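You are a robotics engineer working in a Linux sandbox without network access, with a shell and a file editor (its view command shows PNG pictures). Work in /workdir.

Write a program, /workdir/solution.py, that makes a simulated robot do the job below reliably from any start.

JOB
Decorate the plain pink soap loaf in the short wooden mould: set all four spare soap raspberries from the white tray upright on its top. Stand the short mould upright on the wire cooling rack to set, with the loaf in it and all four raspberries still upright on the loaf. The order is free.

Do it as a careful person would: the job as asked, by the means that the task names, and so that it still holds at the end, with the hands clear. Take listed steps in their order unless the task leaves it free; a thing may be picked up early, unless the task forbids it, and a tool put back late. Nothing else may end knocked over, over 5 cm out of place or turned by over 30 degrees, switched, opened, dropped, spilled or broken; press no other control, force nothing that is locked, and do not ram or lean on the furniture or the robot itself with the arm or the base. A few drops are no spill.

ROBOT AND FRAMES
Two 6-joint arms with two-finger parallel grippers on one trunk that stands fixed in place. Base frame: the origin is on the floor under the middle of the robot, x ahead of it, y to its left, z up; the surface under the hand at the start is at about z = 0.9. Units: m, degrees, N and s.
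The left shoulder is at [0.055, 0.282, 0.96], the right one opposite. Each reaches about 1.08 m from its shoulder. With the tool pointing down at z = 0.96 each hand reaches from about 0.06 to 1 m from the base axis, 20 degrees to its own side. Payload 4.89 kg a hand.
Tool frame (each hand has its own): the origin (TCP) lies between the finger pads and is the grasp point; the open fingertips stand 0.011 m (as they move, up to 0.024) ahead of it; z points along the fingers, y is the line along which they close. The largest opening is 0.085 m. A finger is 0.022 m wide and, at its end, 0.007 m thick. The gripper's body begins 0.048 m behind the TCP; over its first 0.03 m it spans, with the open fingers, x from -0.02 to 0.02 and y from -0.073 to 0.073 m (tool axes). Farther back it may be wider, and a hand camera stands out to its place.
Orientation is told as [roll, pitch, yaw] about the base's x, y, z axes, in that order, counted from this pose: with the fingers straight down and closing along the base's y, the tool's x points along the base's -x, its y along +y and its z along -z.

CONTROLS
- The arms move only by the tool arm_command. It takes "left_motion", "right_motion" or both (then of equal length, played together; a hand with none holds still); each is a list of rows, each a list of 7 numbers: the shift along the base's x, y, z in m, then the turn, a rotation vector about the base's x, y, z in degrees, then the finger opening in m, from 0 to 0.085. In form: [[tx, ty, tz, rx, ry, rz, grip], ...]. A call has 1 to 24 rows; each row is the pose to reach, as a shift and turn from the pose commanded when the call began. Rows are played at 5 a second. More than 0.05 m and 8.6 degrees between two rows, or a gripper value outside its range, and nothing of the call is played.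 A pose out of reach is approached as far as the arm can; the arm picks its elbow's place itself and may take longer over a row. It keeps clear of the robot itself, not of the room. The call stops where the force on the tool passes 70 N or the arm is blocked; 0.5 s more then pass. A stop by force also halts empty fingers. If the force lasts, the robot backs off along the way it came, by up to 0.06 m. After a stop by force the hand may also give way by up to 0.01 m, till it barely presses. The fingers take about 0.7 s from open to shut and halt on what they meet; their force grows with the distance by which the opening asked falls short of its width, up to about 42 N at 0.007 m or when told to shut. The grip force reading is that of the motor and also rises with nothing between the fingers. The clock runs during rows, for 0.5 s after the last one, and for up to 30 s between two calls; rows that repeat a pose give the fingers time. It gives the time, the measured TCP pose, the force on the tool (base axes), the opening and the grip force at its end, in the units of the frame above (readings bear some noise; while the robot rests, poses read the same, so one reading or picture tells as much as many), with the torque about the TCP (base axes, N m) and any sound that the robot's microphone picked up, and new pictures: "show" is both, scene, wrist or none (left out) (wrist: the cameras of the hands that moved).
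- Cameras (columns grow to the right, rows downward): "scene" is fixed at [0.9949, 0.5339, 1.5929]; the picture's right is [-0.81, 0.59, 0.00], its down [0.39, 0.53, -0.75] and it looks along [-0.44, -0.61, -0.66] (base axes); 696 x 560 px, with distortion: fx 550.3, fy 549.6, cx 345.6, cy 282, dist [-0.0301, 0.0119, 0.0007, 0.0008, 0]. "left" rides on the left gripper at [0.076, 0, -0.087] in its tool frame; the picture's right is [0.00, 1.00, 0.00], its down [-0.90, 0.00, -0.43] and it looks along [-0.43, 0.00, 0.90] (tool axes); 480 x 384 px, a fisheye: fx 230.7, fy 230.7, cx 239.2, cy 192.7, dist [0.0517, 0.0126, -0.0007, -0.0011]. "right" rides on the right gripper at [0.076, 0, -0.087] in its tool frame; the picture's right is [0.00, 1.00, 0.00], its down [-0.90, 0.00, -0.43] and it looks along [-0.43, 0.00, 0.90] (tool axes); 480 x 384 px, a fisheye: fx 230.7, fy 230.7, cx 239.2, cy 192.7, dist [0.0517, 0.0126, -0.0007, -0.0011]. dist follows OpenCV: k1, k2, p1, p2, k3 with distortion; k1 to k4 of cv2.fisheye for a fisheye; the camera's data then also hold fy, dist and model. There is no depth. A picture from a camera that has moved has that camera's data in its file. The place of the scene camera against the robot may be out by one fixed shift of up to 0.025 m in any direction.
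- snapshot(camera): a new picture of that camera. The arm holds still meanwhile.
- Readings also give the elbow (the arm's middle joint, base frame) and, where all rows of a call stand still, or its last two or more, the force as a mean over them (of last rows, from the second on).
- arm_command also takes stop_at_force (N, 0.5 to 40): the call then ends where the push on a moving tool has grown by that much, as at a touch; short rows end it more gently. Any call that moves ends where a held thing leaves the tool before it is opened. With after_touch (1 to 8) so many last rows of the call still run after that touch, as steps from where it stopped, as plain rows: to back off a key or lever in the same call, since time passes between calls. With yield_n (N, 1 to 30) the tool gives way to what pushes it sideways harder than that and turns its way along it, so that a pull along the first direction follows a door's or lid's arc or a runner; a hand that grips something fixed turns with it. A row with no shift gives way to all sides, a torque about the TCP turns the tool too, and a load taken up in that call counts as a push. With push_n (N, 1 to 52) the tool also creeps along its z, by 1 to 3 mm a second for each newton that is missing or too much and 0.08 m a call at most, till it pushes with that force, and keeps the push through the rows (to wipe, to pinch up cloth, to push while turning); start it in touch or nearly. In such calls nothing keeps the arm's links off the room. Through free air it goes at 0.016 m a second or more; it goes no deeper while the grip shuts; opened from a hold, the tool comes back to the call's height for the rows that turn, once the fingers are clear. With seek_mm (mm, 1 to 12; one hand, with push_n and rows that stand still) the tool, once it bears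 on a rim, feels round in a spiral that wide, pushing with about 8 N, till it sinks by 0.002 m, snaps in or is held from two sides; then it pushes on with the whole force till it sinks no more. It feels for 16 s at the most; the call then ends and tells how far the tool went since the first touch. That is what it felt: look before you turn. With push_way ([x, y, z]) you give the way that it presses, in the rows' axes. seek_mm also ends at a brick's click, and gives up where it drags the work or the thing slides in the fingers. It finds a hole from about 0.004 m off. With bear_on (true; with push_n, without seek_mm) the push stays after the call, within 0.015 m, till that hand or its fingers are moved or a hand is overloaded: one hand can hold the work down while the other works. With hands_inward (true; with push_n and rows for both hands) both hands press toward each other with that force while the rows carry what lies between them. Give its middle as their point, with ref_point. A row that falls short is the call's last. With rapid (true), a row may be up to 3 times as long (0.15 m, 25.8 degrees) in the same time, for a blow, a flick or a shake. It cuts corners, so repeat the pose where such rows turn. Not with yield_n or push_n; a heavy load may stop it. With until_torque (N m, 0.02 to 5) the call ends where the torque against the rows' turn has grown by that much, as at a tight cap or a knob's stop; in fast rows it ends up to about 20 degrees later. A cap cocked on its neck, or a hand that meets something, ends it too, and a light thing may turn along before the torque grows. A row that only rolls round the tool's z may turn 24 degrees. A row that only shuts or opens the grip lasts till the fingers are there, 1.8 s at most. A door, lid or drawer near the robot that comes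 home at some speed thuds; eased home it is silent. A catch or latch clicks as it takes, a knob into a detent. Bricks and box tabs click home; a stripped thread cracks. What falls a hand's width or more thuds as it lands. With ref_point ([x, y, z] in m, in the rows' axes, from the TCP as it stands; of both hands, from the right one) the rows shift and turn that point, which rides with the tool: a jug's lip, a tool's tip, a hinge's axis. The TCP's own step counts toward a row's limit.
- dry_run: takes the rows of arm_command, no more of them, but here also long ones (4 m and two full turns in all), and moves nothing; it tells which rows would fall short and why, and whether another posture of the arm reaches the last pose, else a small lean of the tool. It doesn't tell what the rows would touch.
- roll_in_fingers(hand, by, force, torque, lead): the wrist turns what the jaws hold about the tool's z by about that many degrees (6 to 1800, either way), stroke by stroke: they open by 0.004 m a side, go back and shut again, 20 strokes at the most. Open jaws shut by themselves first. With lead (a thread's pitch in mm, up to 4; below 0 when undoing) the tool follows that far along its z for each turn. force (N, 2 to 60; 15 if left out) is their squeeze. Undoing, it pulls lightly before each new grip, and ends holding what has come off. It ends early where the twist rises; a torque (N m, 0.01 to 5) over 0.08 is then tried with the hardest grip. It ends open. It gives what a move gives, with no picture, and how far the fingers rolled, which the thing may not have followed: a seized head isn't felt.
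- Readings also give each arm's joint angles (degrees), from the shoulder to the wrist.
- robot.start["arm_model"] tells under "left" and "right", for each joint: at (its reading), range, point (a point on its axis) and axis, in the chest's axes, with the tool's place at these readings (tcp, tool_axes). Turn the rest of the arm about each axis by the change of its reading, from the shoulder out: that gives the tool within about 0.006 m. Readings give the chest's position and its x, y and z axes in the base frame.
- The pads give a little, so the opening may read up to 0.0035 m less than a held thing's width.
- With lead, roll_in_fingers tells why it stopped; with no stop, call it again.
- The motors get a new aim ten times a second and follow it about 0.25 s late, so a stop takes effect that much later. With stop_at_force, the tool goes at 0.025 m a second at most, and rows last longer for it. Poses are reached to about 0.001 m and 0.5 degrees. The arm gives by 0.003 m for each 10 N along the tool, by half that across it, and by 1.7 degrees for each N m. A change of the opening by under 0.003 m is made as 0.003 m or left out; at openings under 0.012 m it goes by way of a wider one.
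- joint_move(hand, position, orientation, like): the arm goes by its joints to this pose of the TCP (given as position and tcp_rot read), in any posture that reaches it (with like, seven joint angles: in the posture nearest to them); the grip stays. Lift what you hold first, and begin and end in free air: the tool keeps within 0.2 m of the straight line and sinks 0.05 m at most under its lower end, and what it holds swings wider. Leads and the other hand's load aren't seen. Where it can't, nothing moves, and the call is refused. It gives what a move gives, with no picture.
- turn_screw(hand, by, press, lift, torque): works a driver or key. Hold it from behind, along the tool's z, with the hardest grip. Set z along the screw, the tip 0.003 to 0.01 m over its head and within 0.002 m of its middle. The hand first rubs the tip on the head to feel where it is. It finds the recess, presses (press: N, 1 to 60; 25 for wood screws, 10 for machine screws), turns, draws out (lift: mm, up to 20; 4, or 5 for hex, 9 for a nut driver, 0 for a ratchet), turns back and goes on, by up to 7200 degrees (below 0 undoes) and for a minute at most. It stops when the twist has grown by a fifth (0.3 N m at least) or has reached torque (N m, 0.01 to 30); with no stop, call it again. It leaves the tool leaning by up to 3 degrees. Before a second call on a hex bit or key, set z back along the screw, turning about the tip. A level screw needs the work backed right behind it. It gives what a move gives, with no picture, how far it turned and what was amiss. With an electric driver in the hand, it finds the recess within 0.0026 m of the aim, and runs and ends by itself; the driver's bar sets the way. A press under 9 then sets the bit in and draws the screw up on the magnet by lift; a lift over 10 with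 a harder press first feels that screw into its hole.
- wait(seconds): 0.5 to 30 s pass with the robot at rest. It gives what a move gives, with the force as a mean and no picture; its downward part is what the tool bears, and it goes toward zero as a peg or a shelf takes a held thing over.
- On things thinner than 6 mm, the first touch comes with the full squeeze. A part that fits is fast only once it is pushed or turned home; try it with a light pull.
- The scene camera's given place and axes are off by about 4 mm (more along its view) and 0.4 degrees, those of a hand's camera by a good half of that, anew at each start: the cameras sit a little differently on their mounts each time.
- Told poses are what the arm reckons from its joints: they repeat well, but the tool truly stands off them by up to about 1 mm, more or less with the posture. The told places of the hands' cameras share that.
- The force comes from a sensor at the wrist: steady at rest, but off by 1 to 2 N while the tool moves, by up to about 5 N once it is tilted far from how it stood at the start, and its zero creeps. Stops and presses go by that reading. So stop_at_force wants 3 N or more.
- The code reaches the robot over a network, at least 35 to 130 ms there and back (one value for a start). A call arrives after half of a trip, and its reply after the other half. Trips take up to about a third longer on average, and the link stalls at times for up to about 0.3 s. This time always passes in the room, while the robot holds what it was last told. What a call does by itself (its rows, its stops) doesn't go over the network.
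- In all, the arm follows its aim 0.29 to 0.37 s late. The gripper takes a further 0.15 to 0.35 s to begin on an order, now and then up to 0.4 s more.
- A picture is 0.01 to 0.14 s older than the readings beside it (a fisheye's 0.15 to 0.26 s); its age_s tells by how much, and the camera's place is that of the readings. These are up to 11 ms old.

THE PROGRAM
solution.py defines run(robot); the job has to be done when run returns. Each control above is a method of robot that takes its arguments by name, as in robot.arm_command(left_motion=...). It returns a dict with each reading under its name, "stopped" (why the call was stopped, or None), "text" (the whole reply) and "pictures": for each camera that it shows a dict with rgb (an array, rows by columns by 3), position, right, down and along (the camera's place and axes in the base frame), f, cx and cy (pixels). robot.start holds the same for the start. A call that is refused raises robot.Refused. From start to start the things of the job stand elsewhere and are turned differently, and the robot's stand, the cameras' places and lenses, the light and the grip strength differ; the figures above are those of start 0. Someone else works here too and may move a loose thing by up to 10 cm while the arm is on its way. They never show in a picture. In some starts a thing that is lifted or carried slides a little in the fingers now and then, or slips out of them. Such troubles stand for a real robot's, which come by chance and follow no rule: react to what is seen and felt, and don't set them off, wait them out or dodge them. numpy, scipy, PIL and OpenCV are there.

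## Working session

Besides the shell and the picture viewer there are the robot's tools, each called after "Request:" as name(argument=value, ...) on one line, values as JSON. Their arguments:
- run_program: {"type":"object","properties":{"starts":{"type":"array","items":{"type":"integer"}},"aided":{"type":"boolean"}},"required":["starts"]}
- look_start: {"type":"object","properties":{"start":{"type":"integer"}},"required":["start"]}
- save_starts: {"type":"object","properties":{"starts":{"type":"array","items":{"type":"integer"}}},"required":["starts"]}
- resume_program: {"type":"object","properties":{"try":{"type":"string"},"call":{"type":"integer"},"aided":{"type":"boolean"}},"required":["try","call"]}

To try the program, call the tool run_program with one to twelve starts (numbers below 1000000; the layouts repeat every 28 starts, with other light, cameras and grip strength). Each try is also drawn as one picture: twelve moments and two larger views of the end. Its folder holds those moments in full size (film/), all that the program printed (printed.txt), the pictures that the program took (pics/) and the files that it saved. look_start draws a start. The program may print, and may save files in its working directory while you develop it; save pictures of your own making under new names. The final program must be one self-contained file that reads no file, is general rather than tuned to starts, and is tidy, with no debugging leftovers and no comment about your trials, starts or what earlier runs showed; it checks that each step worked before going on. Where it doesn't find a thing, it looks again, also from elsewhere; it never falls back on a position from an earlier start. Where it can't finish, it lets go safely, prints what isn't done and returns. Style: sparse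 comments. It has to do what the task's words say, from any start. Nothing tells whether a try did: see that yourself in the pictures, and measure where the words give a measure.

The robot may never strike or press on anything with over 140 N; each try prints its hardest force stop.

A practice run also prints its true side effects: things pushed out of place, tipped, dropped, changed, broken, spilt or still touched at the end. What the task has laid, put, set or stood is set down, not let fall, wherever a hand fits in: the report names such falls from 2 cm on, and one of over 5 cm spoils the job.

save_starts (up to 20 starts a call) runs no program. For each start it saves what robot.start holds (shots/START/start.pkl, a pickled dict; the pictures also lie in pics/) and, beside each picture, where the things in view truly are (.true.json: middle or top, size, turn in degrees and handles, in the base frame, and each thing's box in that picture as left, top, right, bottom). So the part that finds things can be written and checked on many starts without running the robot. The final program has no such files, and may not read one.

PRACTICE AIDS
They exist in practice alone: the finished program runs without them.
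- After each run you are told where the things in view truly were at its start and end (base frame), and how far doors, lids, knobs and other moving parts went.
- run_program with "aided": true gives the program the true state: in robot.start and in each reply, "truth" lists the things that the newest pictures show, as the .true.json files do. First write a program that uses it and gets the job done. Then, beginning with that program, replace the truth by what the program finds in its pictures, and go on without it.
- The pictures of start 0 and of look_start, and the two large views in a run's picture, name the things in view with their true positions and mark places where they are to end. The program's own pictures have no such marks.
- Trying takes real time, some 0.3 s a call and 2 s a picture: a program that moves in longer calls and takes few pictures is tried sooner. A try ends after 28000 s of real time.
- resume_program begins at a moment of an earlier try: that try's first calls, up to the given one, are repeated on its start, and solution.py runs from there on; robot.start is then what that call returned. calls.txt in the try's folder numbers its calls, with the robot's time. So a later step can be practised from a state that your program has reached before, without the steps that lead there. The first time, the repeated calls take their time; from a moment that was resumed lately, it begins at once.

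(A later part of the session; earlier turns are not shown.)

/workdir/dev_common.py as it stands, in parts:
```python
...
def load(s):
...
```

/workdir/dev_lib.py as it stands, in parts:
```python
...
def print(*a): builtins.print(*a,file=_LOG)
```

```bash
cd /workdir && ls && cat dev_lib.py && cat dev_kin.py && cat dev_common.py && cat exp.py && ls runs && ls runs/008_start21 && cat runs/008_start21/log.txt | head -80
```

```text
dev_common.py
dev_kin.py
dev_lib.py
dev_reach.py
exp.py
mont.py
pics
runs
shots
solution.py
start0
import numpy as np, cv2, pickle
from scipy.spatial.transform import Rotation as Rot
DOWN=np.diag([-1.,1.,-1.])
def rz(d): return Rot.from_euler('z',d,degrees=True).as_matrix()
def ry(d): return Rot.from_euler('y',d,degrees=True).as_matrix()
def rx(d): return Rot.from_euler('x',d,degrees=True).as_matrix()
def tool(az,pitch):
    az,pitch=np.radians([az,pitch])
    z=np.array([np.cos(az)*np.cos(pitch),np.sin(az)*np.cos(pitch),-np.sin(pitch)])
    y=np.array([np.sin(az),-np.cos(az),0])
    return np.c_[np.cross(y,z),y,z]
class B:
    def __init__(s,robot):
        s.r=robot; s.last=robot.start; s.cmd={}; s.g={}; s.n=0; s.truth={}
        for h in ('left','right'):
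            s.cmd[h]=s.pose(h); s.g[h]=min(0.085,s.last[h+'_grip_width'])
        s.upd(robot.start)
    def upd(s,r):
        for t in r.get('truth',[]) or []:
            if isinstance(t,dict): s.truth[t['name']]=t
    def pose(s,h):
        return np.array(s.last[h+'_position']),Rot.from_euler('xyz',s.last[h+'_tcp_rot'],degrees=True).as_matrix()@DOWN
    def go(s,step=0.04,turn=7,hold=0,n=None,tag='',**kw):
        goals={h:kw.pop(h) for h in ('left','right') if h in kw}
        N=1; G={}
        for h,g in goals.items():
            p0,R0=s.cmd[h]; p=p0 if g[0] is None else np.array(g[0],float); R=R0 if g[1] is None else g[1]; w=s.g[h] if g[2] is None else g[2]
            rv=Rot.from_matrix(R@R0.T).as_rotvec(degrees=True); G[h]=(p-p0,rv,w)
            N=max(N,int(np.ceil(np.linalg.norm(p-p0)/step)),int(np.ceil(np.linalg.norm(rv)/turn)))
        N=n or N
        fr=[(k+1)/N for k in range(N)]+[1]*hold; done=0
        while fr:
            part,fr=fr[:24],fr[24:]
            a={h+'_motion':[[*map(float,d*(f-done)),*map(float,rv*(f-done)),float(w)] for f in part] for h,(d,rv,w) in G.items()}
            k=dict(kw)
            if fr: k.pop('show',None)
            s.last=s.r.arm_command(**a,**k); s.upd(s.last)
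            for h,(d,rv,w) in G.items():
                p0,R0=s.cmd[h]; f=part[-1]-done
                s.cmd[h]=(p0+d*f,Rot.from_rotvec(rv*f,degrees=True).as_matrix()@R0); s.g[h]=w
                if s.last['stopped'] or 'push_n' in kw or 'yield_n' in kw: s.cmd[h]=s.pose(h)
            done=part[-1]
            if s.last['stopped']: break
        s.log(tag,goals); s.keep(tag)
        return s.last
    def log(s,tag,hs):
        L=s.last
        for h in hs:
            print(f"{tag:10s} t={L['time']:.1f} {h[0]} p={L[h+'_position']} err={np.round((s.pose(h)[0]-s.cmd[h][0])*1000,1)} r={L[h+'_tcp_rot']} F={L[h+'_force']} T={L[h+'_torque']} w={L[h+'_grip_width']} gf={L[h+'_grasp_force']} stop={L['stopped']}")
        extra=[l for l in L['text'].split('\n') if not l.startswith(('left','right','time','chest'))]
        if extra: print('    ',extra)
    def keep(s,tag):
        for c,p in (s.last.get('pictures') or {}).items():
            pickle.dump(dict(p,truth=s.last.get('truth')),open(f'k{s.n:03d}_{tag}_{c}.pkl','wb')); s.n+=1
    def snap(s,c,tag='snap'):
        r=s.r.snapshot(camera=c); s.upd(r)
        p=r['pictures'][c]; pickle.dump(dict(p,truth=r.get('truth')),open(f'k{s.n:03d}_{tag}_{c}.pkl','wb')); s.n+=1
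        return r
_LOG=open('log.txt','w',buffering=1)
import builtins
def print(*a): builtins.print(*a,file=_LOG)
import numpy as np
from scipy.spatial.transform import Rotation as Rot
from dev_common import *
class Kin:
    def __init__(s,m,chest=(0,0,0.96)):
        idx=[0,1,3,4,5,6]
        s.q0=np.radians(np.array(m['at'])[idx]); s.rng=np.radians(np.array(m['range'])[idx])
        s.p=np.array(m['point'])[idx]+chest; s.a=np.array(m['axis'])[idx]; s.a/=np.linalg.norm(s.a,axis=1)[:,None]
        s.tcp=np.array(m['tcp'])+chest; s.R=np.array(m['tool_axes']).T
    def fk(s,q):
        R=np.eye(3); t=np.zeros(3); P=[];A=[]
        for i in range(6):
            P.append(R@s.p[i]+t); A.append(R@s.a[i])
            r=Rot.from_rotvec(s.a[i]*(q[i]-s.q0[i])).as_matrix()
            t=t+R@(s.p[i]-r@s.p[i]); R=R@r
        return R@s.tcp+t,R@s.R,np.array(P),np.array(A)
    def ik(s,p,R,q):
        q=q.copy()
        for it in range(60):
            x,Q,P,A=s.fk(q)
            e=np.r_[p-x,0.3*Rot.from_matrix(R@Q.T).as_rotvec()]
            if np.linalg.norm(e)<1e-4: break
            J=np.vstack([np.cross(A,x-P).T,0.3*A.T])
            dq=J.T@np.linalg.solve(J@J.T+1e-4*np.eye(6),e)
            q=np.clip(q+dq*min(1,0.3/np.abs(dq).max()),s.rng[:,0],s.rng[:,1])
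        return q,np.linalg.norm(e)
    def path(s,p,R,q=None,n=10):
        q=s.q0 if q is None else q
        p0,R0,_,_=s.fk(q); rv=Rot.from_matrix(R@R0.T).as_rotvec()
        for k in range(1,n+1):
            q,e=s.ik(p0+(p-p0)*k/n,Rot.from_rotvec(rv*k/n).as_matrix()@R0,q)
        return q,e
def tool(az,pitch,flip=False):
    az,pitch=np.radians([az,pitch])
    z=np.array([np.cos(az)*np.cos(pitch),np.sin(az)*np.cos(pitch),-np.sin(pitch)])
    y=np.array([-np.sin(az),np.cos(az),0])*(-1 if flip else 1)
    return np.c_[np.cross(y,z),y,z]
if __name__=='__main__':
    st,T=load(0)
    K={h:Kin(st['arm_model'][h]) for h in ('left','right')}
    for c in [(0.9,0.236),(0.9,0.18),(0.9,0.13),(0.894,0.08),(0.85,0.236),(0.8,0.13),(0.6,0),(0.45,-0.05),(0.35,-0.076),(0.353,-0.288)]:
      for yaw in (4,-20):
        for pitch in (30,45,60):
            out=[]
            for h,sg in (('left',-1),('right',1)):
                az=yaw+90*sg; n=np.array([np.cos(np.radians(az)),np.sin(np.radians(az)),0])
                R=tool(az,pitch,True)
                p=np.r_[c,0.94]-n*0.05-R[:,2]*0.011
                q1,e=K[h].path(K[h].tcp,tool(az-90*sg*0+180 if False else az,90,False)) if False else (K[h].q0,0)
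                best=[]
                for flip in (False,True):
                    R=tool(az,pitch,flip); q,e=K[h].path(p,R); best.append((e,flip,np.degrees(q).round().astype(int).tolist()))
                out.append([(round(b[0]*1000),b[2]) for b in best][1])
            print(c,yaw,pitch,out)
import pickle, json, numpy as np, cv2
def load(s):
    st=pickle.load(open(f'shots/{s}/start.pkl','rb'))
    T={}
    for c in ['scene','left','right']:
        for t in json.load(open(f'shots/{s}/pics/000_{c}.true.json'))['things']:
            p=tuple(t.get('centre',t.get('top',[0,0,0])))
            T.setdefault(t['name'],{})[p]=t
    return st,{k:list(v.values()) for k,v in T.items()}
def berries(r): return [t for t in r['truth'] if t['name']=='spare soap raspberry']
def at(c,yaw,d,z,P=45):
    n=rz(yaw)@[0,1,0]
    return dict(left=(np.r_[(c+n*(0.05+d))[:2],z],tool(yaw-90,P),0.085),right=(np.r_[(c-n*(0.05+d))[:2],z],tool(yaw+90,P),0.085))
def run(robot):
    b=B(robot)
    m=b.truth['short soap mould']; c=np.array(m['centre']); yaw=m['yaw']
    g=np.array(b.truth['cooling rack']['centre']); t=c+[-0.22,-0.04,0]
    b.go(left=(np.r_[c[:2]+[-0.1,0.03],1.2],ry(-20)@DOWN,0.085),right=([g[0]+0.04,min(g[1],-0.1),1.22],DOWN,0.085),tag='survey',show='wrist',hold=1)
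    P=[np.array(x['centre']) for x in berries(b.last)]
    b.go(left=([t[0]+0.03,t[1],1.08],DOWN,0.085),right=([0.45,-0.35,1.2],DOWN,0.085),tag='tray',show='wrist',hold=1)
    P=[np.array(x['centre']) for x in berries(b.last)]
    p=P[0]
    b.go(left=([p[0],p[1],0.965],DOWN,0.03),tag='near',show='wrist',hold=2)
    b.go(left=([p[0],p[1],0.965],rz(90)@DOWN,0.03),tag='near',show='wrist',hold=1)
    b.go(left=([p[0],p[1]+0.076,0.965],rz(90)@DOWN,0.03),tag='top',show='wrist',hold=1)
    b.go(left=([p[0],p[1]+0.076,1.1],rz(90)@DOWN,0.085),tag='up')
    b.go(left=at(c,yaw,0.05,1.08)['left'],tag='side',show='wrist',hold=1)
    print(robot.dry_run(left_motion=[[0,-0.1,0,0,0,0,0.08],[0.3,-0.1,0,0,0,0,0.08]]))
003_start7
004_start7
005_start14
006_start0
006_start1
006_start2
006_start3
007_start0
007_start1
007_start2
007_start3
008_start10
008_start15
008_start18
008_start21
008_start4
008_start8
calls.txt
film
film.png
k000_survey_right.pkl
k001_survey_left.pkl
k002_tray_right.pkl
k003_tray_left.pkl
k004_near_left.pkl
k005_near_left.pkl
k006_top_left.pkl
k007_side_left.pkl
log.txt
pics
printed.txt
solution.py
survey     t=2.3 l p=[0.8023, 0.1604, 1.1999] err=[ 0.3  0.4 -0.1] r=[-0.2, -19.9, 0.2] F=[0.3, -0.1, 0.0] T=[0.0, 0.06, 0.03] w=0.0853 gf=0.1 stop=None
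survey     t=2.3 r p=[0.4021, -0.2702, 1.2195] err=[ 0.1  0.8 -0.5] r=[0.0, 0.1, -0.1] F=[0.8, 0.3, 0.0] T=[-0.02, 0.12, -0.01] w=0.0853 gf=0.1 stop=None
tray       t=4.2 l p=[0.7121, 0.0899, 1.0799] err=[ 0.1 -0.1 -0.1] r=[0.2, -0.2, 0.2] F=[-0.1, 0.6, 0.1] T=[-0.08, -0.01, 0.02] w=0.0853 gf=0.1 stop=None
tray       t=4.2 r p=[0.45, -0.3498, 1.1996] err=[ 0.   0.2 -0.4] r=[0.0, 0.1, -0.1] F=[-0.1, 0.4, -0.2] T=[-0.07, -0.02, 0.0] w=0.0853 gf=0.1 stop=None
near       t=5.9 l p=[0.7053, 0.0975, 0.9648] err=[ 0.3  0.5 -0.2] r=[0.2, 0.1, 0.2] F=[-0.1, 0.4, 0.1] T=[-0.08, -0.01, 0.02] w=0.03 gf=0.2 stop=None
near       t=9.4 l p=[0.7052, 0.0972, 0.9653] err=[0.2 0.2 0.3] r=[0.0, -0.1, 90.2] F=[0.3, 0.7, -0.2] T=[-0.11, 0.04, 0.01] w=0.03 gf=0.0 stop=None
top        t=10.7 l p=[0.7048, 0.1726, 0.9651] err=[-0.2 -0.4  0.1] r=[0.0, -0.1, 90.1] F=[0.3, -0.3, -0.2] T=[0.02, 0.02, 0.01] w=0.03 gf=0.1 stop=None
up         t=12.2 l p=[0.7048, 0.1728, 1.1] err=[-0.2 -0.2  0. ] r=[-0.2, 0.0, 90.1] F=[0.3, 0.5, -0.5] T=[-0.07, 0.03, -0.01] w=0.0853 gf=0.1 stop=None
side       t=14.4 l p=[0.8947, 0.2303, 1.0803] err=[-0.3  0.5  0.3] r=[-0.2, 44.9, 93.8] F=[1.5, -0.3, -0.2] T=[0.04, 0.1, -0.11] w=0.0853 gf=0.0 stop=None
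{'stopped': None, 'text': 'left hand would fall short: row 2 (row 2: joint 3 at its end (1 is at the shoulder); short by 0.254 m and 0.0 degrees; no clear posture reaches the last pose from here)', 'left hand would fall short': 'row 2 (row 2: joint 3 at its end (1 is at the shoulder); short by 0.254 m and 0.0 degrees; no clear posture reaches the last pose from here)', 'truth': [{'name': 'spare soap raspberry', 'centre': [0.63, 0.084, 0.91], 'size': [0.019, 0.019, 0.017], 'yaw': -164.0, 'tilt': 0, 'foot_top_z': [0.902, 0.919]}, {'name': 'top of the plain soap loaf', 'top': [0.902, 0.13, 0.956], 'size': [0.16, 0.07], 'yaw': 4.0}, {'name': 'spare soap raspberry', 'centre': [0.615, 0.047, 0.91], 'size': [0.019, 0.019, 0.017], 'yaw': 8.0, 'tilt': 0, 'foot_top_z': [0.902, 0.919]}, {'name': 'spare soap raspberry', 'centre': [0.664, 0.053, 0.91], 'size': [0.019, 0.019, 0.017], 'yaw': -97.0, 'tilt': 0, 'foot_top_z': [0.902, 0.919]}, {'name': 'spare soap raspberry', 'centre': [0.744, 0.075, 0.91], 'size': [0.019, 0.019, 0.017], 'yaw': 100.0, 'tilt': 0, 'foot_top_z': [0.902, 0.919]}, {'name': 'short soap mould', 'centre': [0.902, 0.13, 0.931], 'size': [0.2, 0.1, 0.062], 'yaw': 4.0, 'tilt': 0, 'foot_top_z': [0.9, 0.962]}, {'name': 'drying rack', 'top': [0.362, -0.271, 0.918], 'size': [0.38, 0.24], 'yaw': -77.0}, {'name': 'plain soap loaf', 'centre': [0.902, 0.13, 0.933], 'size': [0.179, 0.08, 0.047], 'yaw': 4.0, 'tilt': 0, 'foot_top_z': [0.909, 0.956]}, {'name': 'alcohol spray trigger', 'centre': [1.092, 0.299, 1.08], 'handles': [[1.089, 0.305, 1.075]], 'moves': 'turns', 'axis': [-0.94, -0.34, 0.0], 'pivot': [1.093, 0.295, 1.103], 'now': -0.0, 'shut_open': [0.0, 20.0]}, {'name': 'alcohol spray', 'centre': [1.102, 0.27, 1.012], 'size': [0.099, 0.052, 0.225], 'yaw': -70.0, 'tilt': 0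, 'foot_top_z': [0.9, 1.125]}, {'name': 'cooling rack', 'centre': [0.362, -0.271, 0.909], 'size': [0.4, 0.26, 0.018], 'yaw': -77.0, 'tilt': 0, 'foot_top_z': [0.9, 0.918]}, {'name': 'embed tray', 'centre': [0.682, 0.09, 0.905], 'size': [0.122, 0.162, 0.01], 'yaw': -90.0, 'tilt': 0, 'foot_top_z': [0.9, 0.91]}, {'name': 'soap raspberry', 'centre': [0.718, -0.337, 0.984], 'size': [0.017, 0.017, 0.016], 'yaw': -51.0, 'tilt': 0, 'foot_top_z': [0.976, 0.992]}, {'name': 'leaf nozzle', 'centre': [0.669, -0.383, 0.91], 'size': [0.037, 0.02, 0.019], 'yaw': 67.0, 'tilt': 1, 'foot_top_z': [0.9, 0.919]}, {'name': 'soap raspberry', 'centre': [0.749, -0.347, 0.985], 'size': [0.02, 0.02, 0.018], 'yaw': -51.0, 'tilt': 0, 'foot_top_z': [0.976, 0.994]}, {'name': 'blue piping bag', 'centre': [0.612, -0.533, 0.914], 'corners': [[0.665, -0.406, 0.912], [0.654, -0.401, 0.914], [0.535, -0.679, 0.909], [0.611, -0.67, 0.909]], 'top_z': 0.942}], 'pictures': {}}
```

View /workdir/start0/pics/000_scene.png

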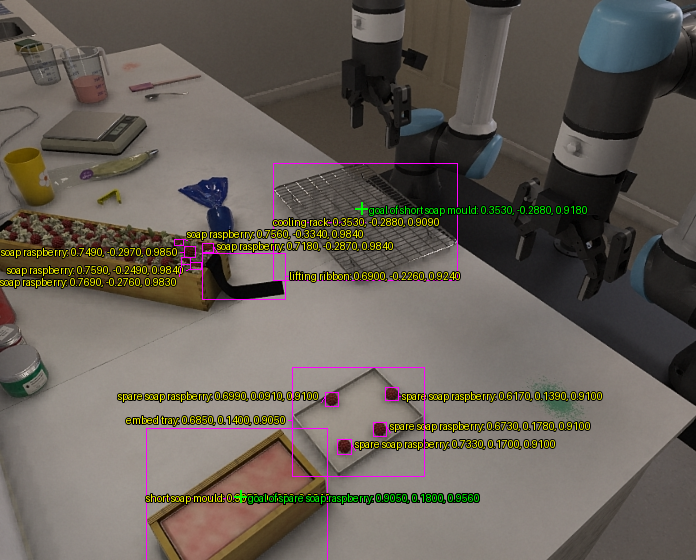

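```bash
cd /workdir && cat mont.py && cat > mpk.py <<'E'
import sys,pickle,cv2,numpy as np
out,sc,cols=sys.argv[1],float(sys.argv[2]),int(sys.argv[3])
ims=[]
for f in sys.argv[4:]:
    im=pickle.load(open(f,'rb'))['rgb'][:,:,::-1] if f.endswith('pkl') else cv2.imread(f)
    im=cv2.resize(np.ascontiguousarray(im),(int(480*sc),int(384*sc)),interpolation=cv2.INTER_AREA if sc<1 else cv2.INTER_CUBIC)
    cv2.putText(im,'/'.join(f.split('/')[-2:])[:40],(3,12),0,0.4,(0,255,0),1); ims.append(im)
while len(ims)%cols: ims.append(ims[0]*0)
cv2.imwrite(out,np.vstack([np.hstack(ims[i:i+cols]) for i in range(0,len(ims),cols)]),[1,90])
E
python mpk.py pics/m.jpg 0.9 4 runs/008_start21/k*.pkl runs/008_start4/k*.pkl
```

```text
import sys,cv2,numpy as np
out,scale,cols=sys.argv[1],float(sys.argv[2]),int(sys.argv[3])
ims=[cv2.imread(f) for f in sys.argv[4:]]
H=max(i.shape[0] for i in ims);W=max(i.shape[1] for i in ims)
T=[]
for f,i in zip(sys.argv[4:],ims):
    k=min(H/i.shape[0],W/i.shape[1])*scale
    i=cv2.resize(i,None,fx=k,fy=k,interpolation=cv2.INTER_CUBIC if k>1 else cv2.INTER_AREA)
    t=np.zeros((int(H*scale)+1,int(W*scale)+1,3),np.uint8); t[:i.shape[0],:i.shape[1]]=i
    cv2.putText(t,f.split('/')[-1][:-4],(4,14),0,0.5,(0,255,0),1); T.append(t)
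while len(T)%cols: T.append(T[0]*0)
cv2.imwrite(out,np.vstack([np.hstack(T[i:i+cols]) for i in range(0,len(T),cols)]),[1,90])
```

View /workdir/pics/m.jpg

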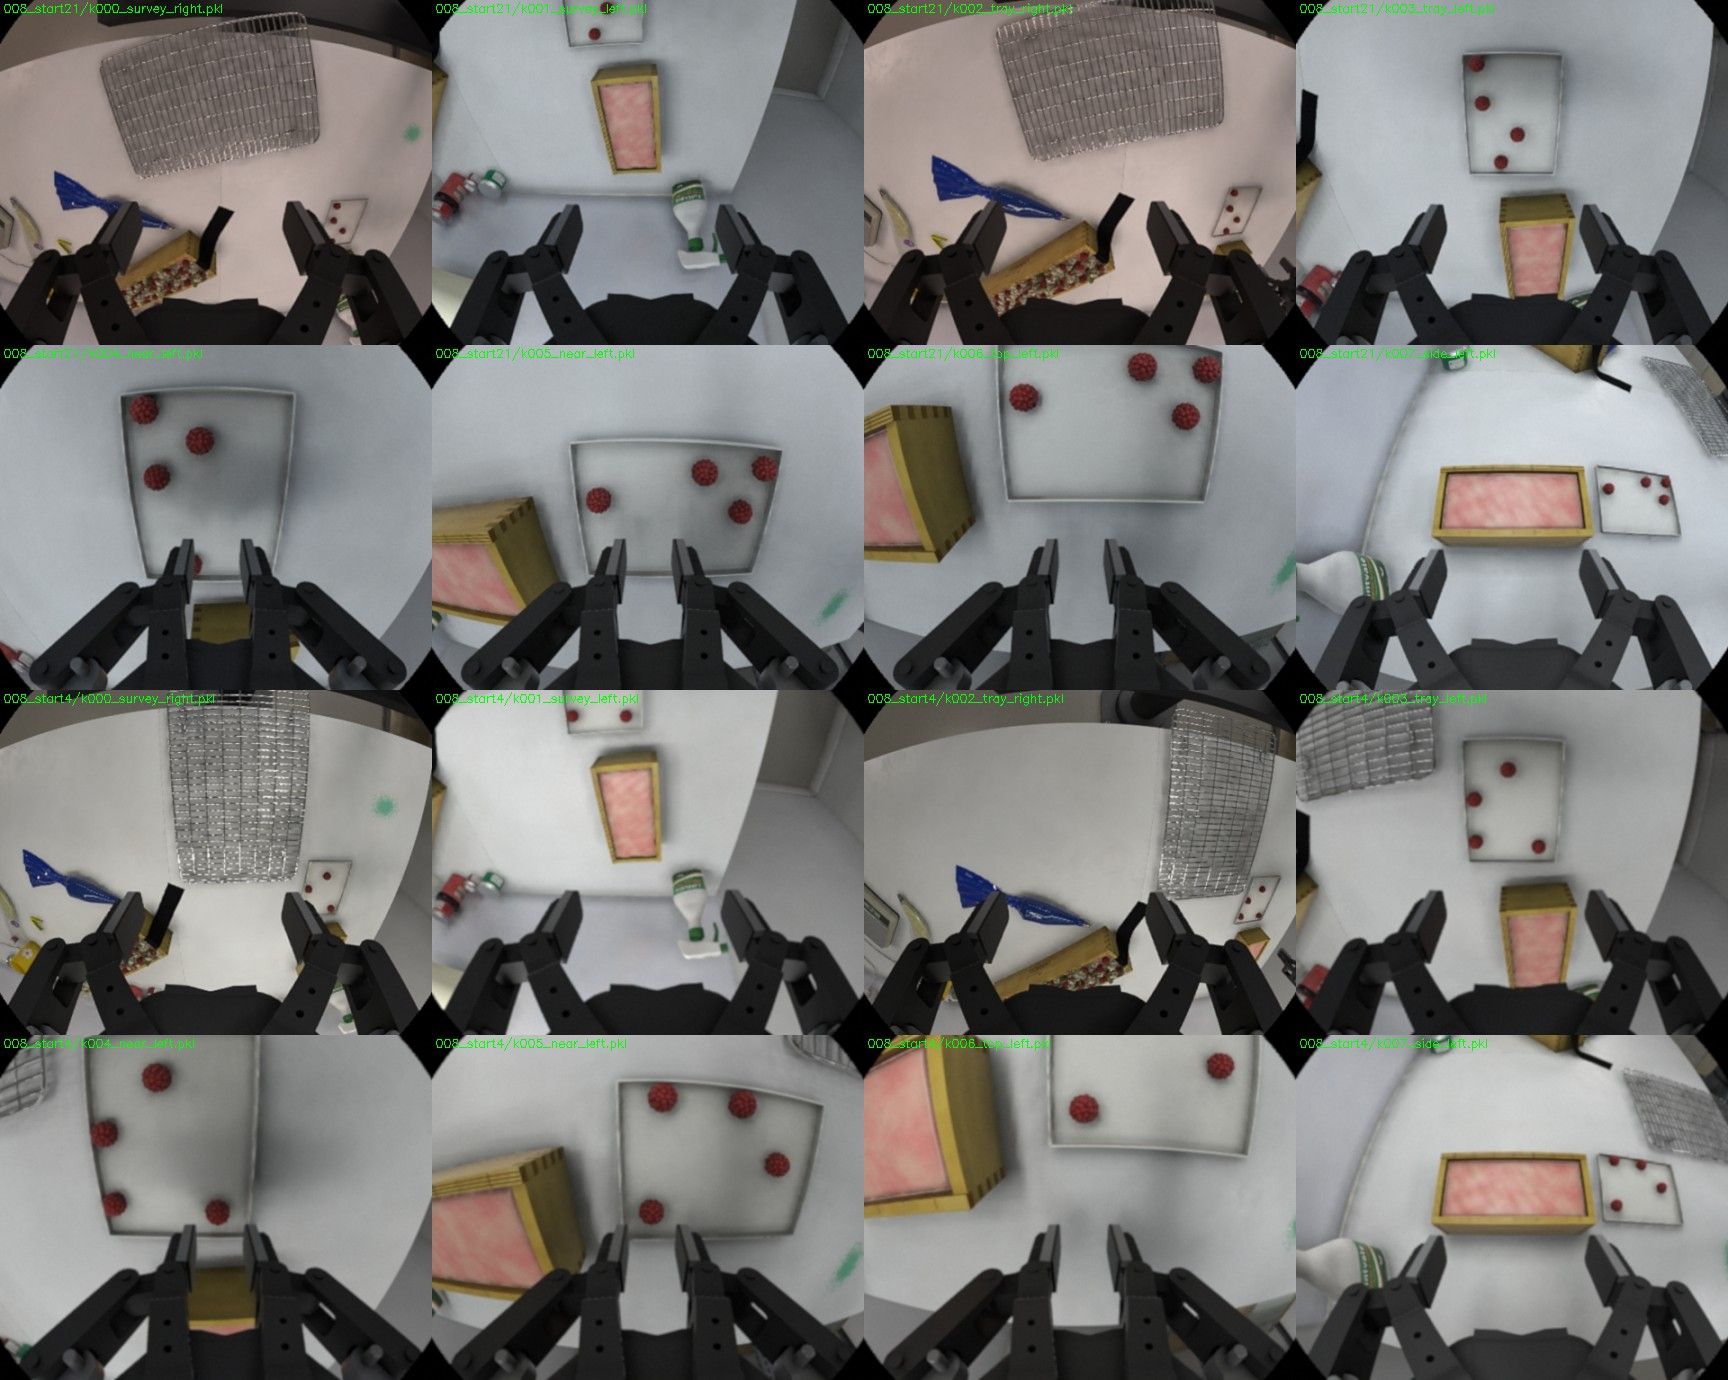

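```bash
cd /workdir && cat > dev_view.py <<'E'
import numpy as np, cv2, pickle, json, glob
class View:
    def __init__(s,pic):
        s.rgb=pic['rgb']; s.o=np.array(pic['position'],float)
        s.R=np.array([pic['right'],pic['down'],pic['along']],float)
        s.f=np.array([pic['f'],pic['fy']]); s.c=np.array([pic['cx'],pic['cy']]); s.k=np.array(pic['dist'],float)
    def project(s,P):
        q=(np.asarray(P,float)-s.o)@s.R.T
        r=np.hypot(q[...,0],q[...,1])+1e-12; t=np.arctan2(r,q[...,2]); t2=t*t
        d=t*(1+t2*(s.k[0]+t2*(s.k[1]+t2*(s.k[2]+t2*s.k[3]))))
        return q[...,:2]*(d/r)[...,None]*s.f+s.c
    def rays(s,uv):
        m=(np.asarray(uv,float)-s.c)/s.f; d=np.linalg.norm(m,axis=-1)+1e-12; t=d.copy()
        for _ in range(12):
            t2=t*t; t=d/(1+t2*(s.k[0]+t2*(s.k[1]+t2*(s.k[2]+t2*s.k[3]))))
        return np.concatenate([m*(np.sin(t)/d)[...,None],np.cos(t)[...,None]],-1)@s.R
    def on_plane(s,uv,z):
        r=s.rays(uv); return s.o+r*((z-s.o[2])/r[...,2])[...,None]
def loadpng(f):
    j=json.load(open(f[:-4]+'.json')); j['rgb']=cv2.imread(f)[:,:,::-1].copy(); return j
E
cat runs/007_start2/pics/124_left.json; ls runs/007_start2/pics | tr '\n' ' '; cat runs/007_start2/calls.txt | tail -70 | cut -c1-150
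```

```text
{"position": [0.5333, 0.1873, 1.0486], "right": [-0.0006, 1.0, -0.0027], "down": [0.9019, 0.0017, 0.432], "along": [0.432, -0.0022, -0.9019], "f": 230.7, "cx": 239.2, "cy": 192.7, "fy": 230.7, "dist": [0.0517, 0.0126, -0.0007, -0.0011], "model": "fisheye", "age_s": 0.221}000_left.json 000_left.png 000_right.json 000_right.png 000_scene.json 000_scene.png 001_scene.json 001_scene.png 002_left.json 002_left.png 004_scene.json 004_scene.png 005_left.json 005_left.png 008_scene.json 008_scene.png 009_left.json 009_left.png 014_scene.json 014_scene.png 015_left.json 015_left.png 017_scene.json 017_scene.png 018_left.json 018_left.png 020_scene.json 020_scene.png 021_left.json 021_left.png 025_scene.json 025_scene.png 026_left.json 026_left.png 028_scene.json 028_scene.png 029_left.json 029_left.png 031_scene.json 031_scene.png 032_left.json 032_left.png 034_scene.json 034_scene.png 035_left.json 035_left.png 037_scene.json 037_scene.png 038_left.json 038_left.png 043_scene.json 043_scene.png 044_left.json 044_left.png 046_scene.json 046_scene.png 047_left.json 047_left.png 050_scene.json 050_scene.png 051_left.json 051_left.png 058_scene.json 058_scene.png 059_left.json 059_left.png 065_scene.json 065_scene.png 066_left.json 066_left.png 069_scene.json 069_scene.png 070_left.json 070_left.png 078_scene.json 078_scene.png 079_left.json 079_left.png 085_scene.json 085_scene.png 086_left.json 086_left.png 089_scene.json 089_scene.png 090_left.json 090_left.png 097_scene.json 097_scene.png 098_left.json 098_left.png 104_scene.json 104_scene.png 105_left.json 105_left.png 108_scene.json 108_scene.png 109_left.json 109_left.png 116_scene.json 116_scene.png 117_left.json 117_left.png 119_scene.json 119_scene.png 120_left.json 120_left.png 123_scene.json 123_scene.png 124_left.json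 124_left.png 131_scene.json 131_scene.png 132_left.json 132_left.png 137_scene.json 137_scene.png 138_left.json 138_left.png 57 63.8 s arm_command
58 65.8 s arm_command
59 67.2 s arm_command
60 67.3 s snapshot
61 67.4 s snapshot
62 70.8 s arm_command
63 72.0 s arm_command
64 72.1 s snapshot
65 72.2 s snapshot
66 73.2 s arm_command
67 75.2 s arm_command
68 77.4 s arm_command
69 79.2 s arm_command
70 82.6 s arm_command
71 82.7 s snapshot
72 82.8 s snapshot
73 83.8 s arm_command
74 86.3 s arm_command
75 88.5 s arm_command
76 89.8 s arm_command
77 90.0 s snapshot
78 90.1 s snapshot
79 92.7 s arm_command
80 93.9 s arm_command
81 94.0 s snapshot
82 94.1 s snapshot
83 95.1 s arm_command
84 97.2 s arm_command
85 99.3 s arm_command
86 101.1 s arm_command
87 104.5 s arm_command
88 104.6 s snapshot
89 104.7 s snapshot
90 105.7 s arm_command
91 108.2 s arm_command
92 110.2 s arm_command
93 111.6 s arm_command
94 111.7 s snapshot
95 111.8 s snapshot
96 115.4 s arm_command
97 116.6 s arm_command
98 116.7 s snapshot
99 116.8 s snapshot
100 117.8 s arm_command
101 119.9 s arm_command
102 121.8 s arm_command
103 123.6 s arm_command
104 125.2 s arm_command
105 125.3 s snapshot
106 125.5 s snapshot
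107 127.5 s arm_command
108 127.6 s snapshot
109 127.7 s snapshot
110 130.3 s arm_command
111 131.5 s arm_command
112 131.6 s snapshot
113 131.7 s snapshot
114 132.7 s arm_command
115 135.2 s arm_command
116 137.3 s arm_command
117 139.1 s arm_command
118 142.1 s arm_command
119 142.2 s snapshot
120 142.4 s snapshot
121 143.3 s arm_command
122 145.1 s arm_command
123 147.1 s arm_command
124 148.2 s arm_command
125 148.4 s snapshot
126 148.5 s snapshot
```

```bash
cd /workdir && cat > t1.py <<'E'
from dev_view import *
T=[]
def crops(v,P,half=0.02,N=200):
    for p in P:
        d=p-v.o; d/=np.linalg.norm(d); a=np.cross(v.R[1],d); a/=np.linalg.norm(a); b=np.cross(d,a)
        g=np.linspace(-half,half,N); X,Y=np.meshgrid(g,g)
        uv=v.project(p+X[...,None]*a+Y[...,None]*b).astype(np.float32)
        if not(10<uv[N//2,N//2,0]<470 and 10<uv[N//2,N//2,1]<230): continue
        im=cv2.remap(v.rgb,uv[...,0],uv[...,1],cv2.INTER_CUBIC)[:,:,::-1].copy()
        cv2.putText(im,'%.0f d%.0f'%(np.degrees(np.arccos(-d[2])),np.linalg.norm(p-v.o)*1000),(2,12),0,0.45,(0,255,0),1)
        cv2.drawMarker(im,(N//2,N//2),(0,255,0),0,8,1)
        T.append(im)
for s in (4,8,10,15,18,21):
    for f in sorted(glob.glob(f'runs/008_start{s}/k00[456]*pkl')):
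        p=pickle.load(open(f,'rb')); v=View(p)
        crops(v,[np.array(t['centre']) for t in p['truth'] if t['name']=='spare soap raspberry'][:2])
T=T[:32]
for n in (117,120,124,132,138):
    v=View(loadpng(f'runs/007_start2/pics/{n}_left.png'))
    r=v.rgb.astype(float)+8; m=((r[...,0]/r[...,1]>2)&(r[...,0]>50)).astype(np.uint8)
    k,l,st,c=cv2.connectedComponentsWithStats(m)
    crops(v,[v.on_plane(c[i],0.908) for i in range(1,k) if st[i,4]>150][:3])
while len(T)%8: T.append(T[0]*0)
cv2.imwrite('pics/m.jpg',np.vstack([np.hstack(T[i:i+8]) for i in range(0,len(T),8)]),[1,92])
E
python t1.py
```

```text
(no output)
```

View /workdir/pics/m.jpg

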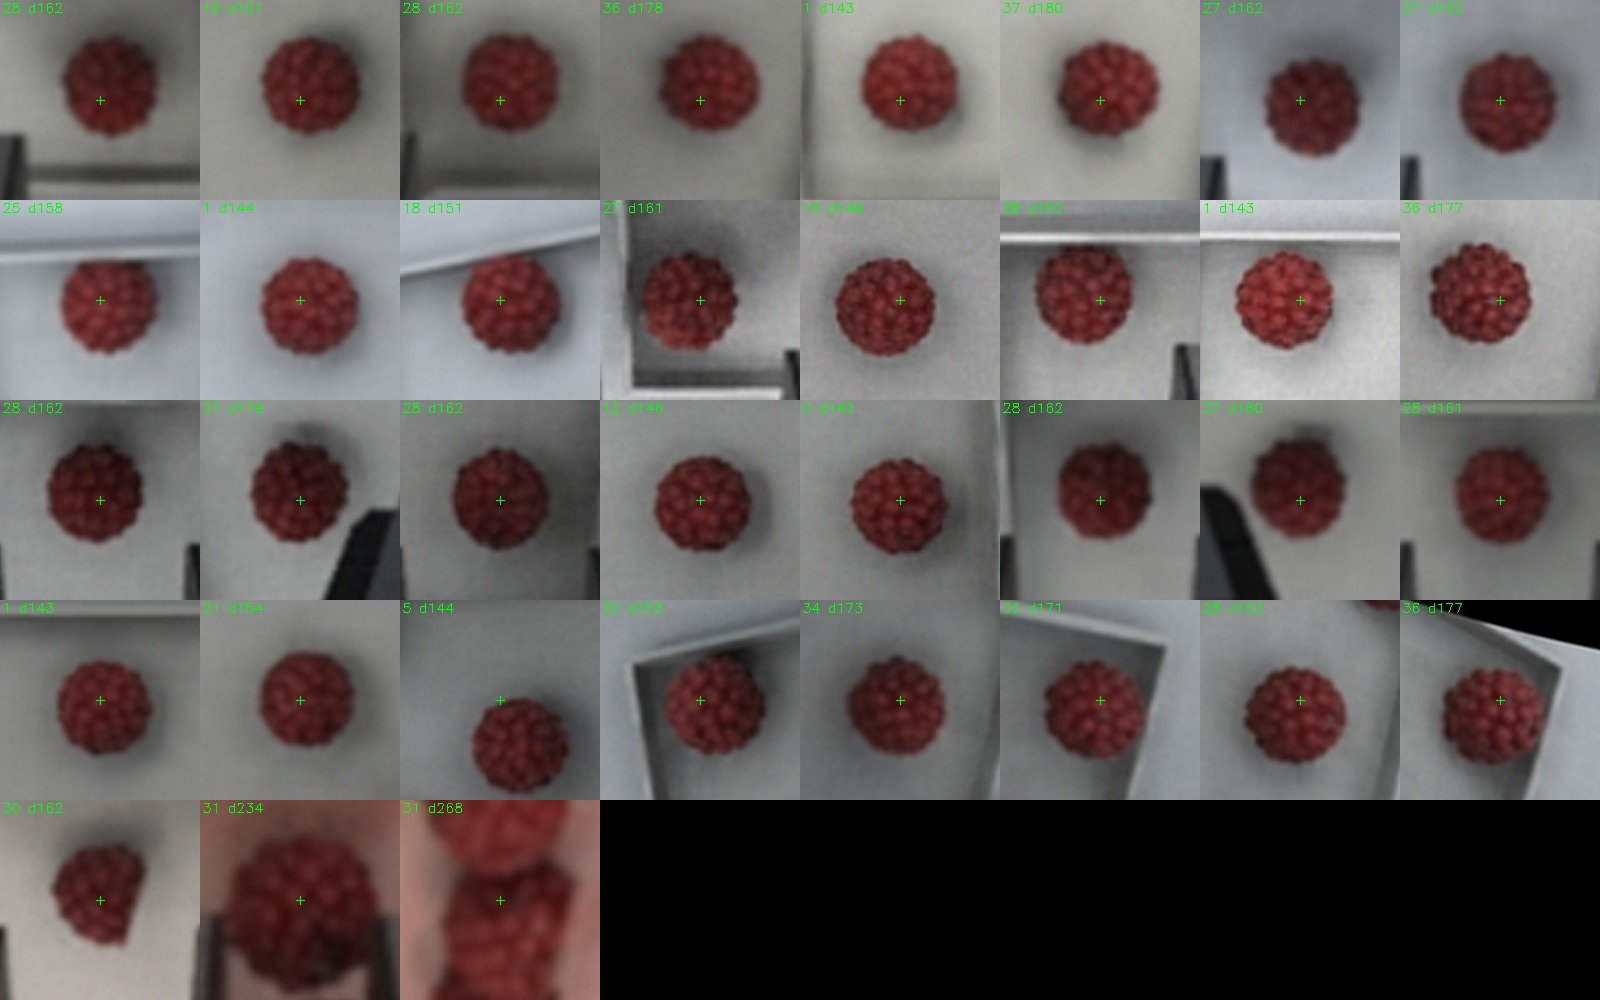

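```bash
cd /workdir && cat > t2.py <<'E'
from dev_common import *
st,T=load(0)
print(st['arm_model']['left']['range'], st['arm_model']['left']['at'])
print(st.keys())
import numpy as np
L=[];R=[]
for s in range(40):
    st,T=load(s); L.append(st['left_position']+st['left_tcp_rot']); R.append(st['right_position']+st['right_tcp_rot'])
    if s<28:
        m=T['short soap mould'][0] if 'short soap mould' in T else None; r=T['cooling rack'][0] if 'cooling rack' in T else None
        print(s, m and (m['centre'],m['yaw']), r and (r['centre'],r['yaw']), st['chest position'], {c:round(st['pictures'][c]['f']) for c in ('left','right')})
print(np.min(L,0),np.max(L,0),np.min(R,0),np.max(R,0))
print({k:[round(x,3) for x in v[0].get('size',[])] for k,v in T.items()})
E
python t2.py
```

```text
[[-170.0, 170.0], [-95.0, 112.0], [0.0, 0.0], [2.0, 164.0], [-66.0, 273.0], [-170.0, 170.0], [-175.0, 175.0]] [2.01, -7.13, 0.0, 89.53, 82.38, 89.97, 1.98]
dict_keys(['stopped', 'text', 'time', 'left_position', 'left_tcp_rot', 'left_force', 'left_torque', 'left_grip_width', 'left_grasp_force', 'left_joint angles', 'left_elbow', 'right_position', 'right_tcp_rot', 'right_force', 'right_torque', 'right_grip_width', 'right_grasp_force', 'right_joint angles', 'right_elbow', 'chest position', 'chest axes', 'pictures', 'arm_model'])
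0 ([0.905, 0.18, 0.931], 4.0) ([0.353, -0.288, 0.909], -97.0) [0.0001, 0.0002, 0.96] {'left': 231, 'right': 231}
1 ([0.85, 0.182, 0.931], 4.0) ([0.439, -0.075, 0.909], 178.0) [0.0001, -0.0, 0.96] {'left': 231, 'right': 231}
2 ([0.85, 0.228, 0.931], 4.0) ([0.4, -0.052, 0.909], -90.0) [-0.0, -0.0, 0.96] {'left': 231, 'right': 231}
3 ([0.891, 0.13, 0.931], 4.0) ([0.421, -0.101, 0.909], 92.0) [-0.0002, -0.0001, 0.9598] {'left': 231, 'right': 231}
4 ([0.9, 0.214, 0.931], 4.0) ([0.448, -0.052, 0.909], 1.0) [0.0, -0.0001, 0.96] {'left': 231, 'right': 231}
5 ([0.9, 0.213, 0.931], 4.0) ([0.451, -0.159, 0.909], -180.0) [-0.0001, -0.0, 0.96] {'left': 231, 'right': 231}
6 ([0.857, 0.18, 0.931], 4.0) ([0.407, -0.1, 0.909], -90.0) [-0.0, 0.0, 0.96] {'left': 231, 'right': 231}
7 ([0.799, 0.13, 0.931], 4.0) ([0.375, -0.255, 0.909], 91.0) [-0.0, 0.0, 0.9602] {'left': 231, 'right': 231}
8 ([0.895, 0.13, 0.931], 4.0) ([0.415, -0.092, 0.909], -92.0) [-0.0001, 0.0001, 0.9599] {'left': 231, 'right': 231}
9 ([0.903, 0.13, 0.931], 4.0) ([0.395, -0.101, 0.909], -95.0) [-0.0001, -0.0001, 0.9599] {'left': 231, 'right': 231}
10 ([0.888, 0.13, 0.931], 4.0) ([0.438, -0.15, 0.909], -90.0) [0.0, -0.0, 0.9603] {'left': 231, 'right': 231}
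11 ([0.894, 0.08, 0.931], 4.0) ([0.397, -0.181, 0.909], -73.0) [-0.0, 0.0, 0.9599] {'left': 231, 'right': 231}
12 ([0.85, 0.236, 0.931], 4.0) ([0.384, -0.074, 0.909], 86.0) [0.0001, -0.0001, 0.9599] {'left': 231, 'right': 231}
13 ([0.85, 0.177, 0.931], 4.0) ([0.35, -0.076, 0.909], -88.0) [-0.0001, -0.0001, 0.9602] {'left': 231, 'right': 231}
14 ([0.848, 0.13, 0.931], 4.0) ([0.398, -0.15, 0.909], -90.0) [-0.0001, 0.0001, 0.9599] {'left': 231, 'right': 231}
15 ([0.792, 0.13, 0.931], 4.0) ([0.359, -0.231, 0.909], -92.0) [-0.0001, -0.0001, 0.96] {'left': 231, 'right': 231}
16 ([0.85, 0.143, 0.931], 4.0) ([0.357, -0.204, 0.909], -101.0) [0.0001, 0.0002, 0.96] {'left': 231, 'right': 231}
17 ([0.798, 0.13, 0.931], 4.0) ([0.348, -0.15, 0.909], -90.0) [-0.0, -0.0002, 0.9601] {'left': 231, 'right': 231}
18 ([0.9, 0.236, 0.931], 4.0) ([0.464, -0.122, 0.909], -75.0) [0.0001, 0.0, 0.96] {'left': 231, 'right': 231}
19 ([0.9, 0.13, 0.931], 4.0) ([0.45, -0.15, 0.909], -90.0) [-0.0001, 0.0, 0.9602] {'left': 231, 'right': 231}
20 ([0.9, 0.161, 0.931], 4.0) ([0.45, -0.119, 0.909], -90.0) [-0.0001, -0.0001, 0.9599] {'left': 231, 'right': 231}
21 ([0.902, 0.13, 0.931], 4.0) ([0.362, -0.271, 0.909], -77.0) [-0.0001, 0.0, 0.9602] {'left': 231, 'right': 231}
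22 ([0.85, 0.136, 0.931], 4.0) ([0.4, -0.144, 0.909], -90.0) [0.0001, 0.0001, 0.9599] {'left': 231, 'right': 231}
23 ([0.9, 0.165, 0.931], 4.0) ([0.45, -0.115, 0.909], -90.0) [-0.0, 0.0, 0.96] {'left': 231, 'right': 231}
24 ([0.85, 0.145, 0.931], 4.0) ([0.42, -0.213, 0.909], -95.0) [-0.0, -0.0001, 0.9601] {'left': 231, 'right': 231}
25 ([0.796, 0.13, 0.931], 4.0) ([0.346, -0.15, 0.909], -90.0) [-0.0001, -0.0001, 0.96] {'left': 231, 'right': 231}
26 ([0.9, 0.171, 0.931], 4.0) ([0.45, -0.109, 0.909], -90.0) [0.0, 0.0001, 0.9602] {'left': 231, 'right': 231}
27 ([0.85, 0.19, 0.931], 4.0) ([0.382, -0.121, 0.909], 0.0) [-0.0001, -0.0001, 0.96] {'left': 231, 'right': 231}
[ 0.432   0.1746  1.1398 -0.1    -0.1    -0.1   ] [0.5879 0.4977 1.2481 0.1    0.1    0.1   ] [ 0.3699 -0.2352  1.1413 -0.1    -0.1    -0.1   ] [ 0.547  -0.0412  1.2475  0.1     0.1     0.1   ]
{'spare soap raspberry': [0.019, 0.019, 0.017], 'top of the plain soap loaf': [0.16, 0.07], 'short soap mould': [0.2, 0.1, 0.062], 'drying rack': [0.38, 0.24], 'cooling rack': [0.4, 0.26, 0.018], 'soap raspberry': [0.017, 0.017, 0.016], 'lifting ribbon': [], 'embed tray': [0.122, 0.162, 0.01], 'leaf nozzle': [0.037, 0.02, 0.019]}
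```

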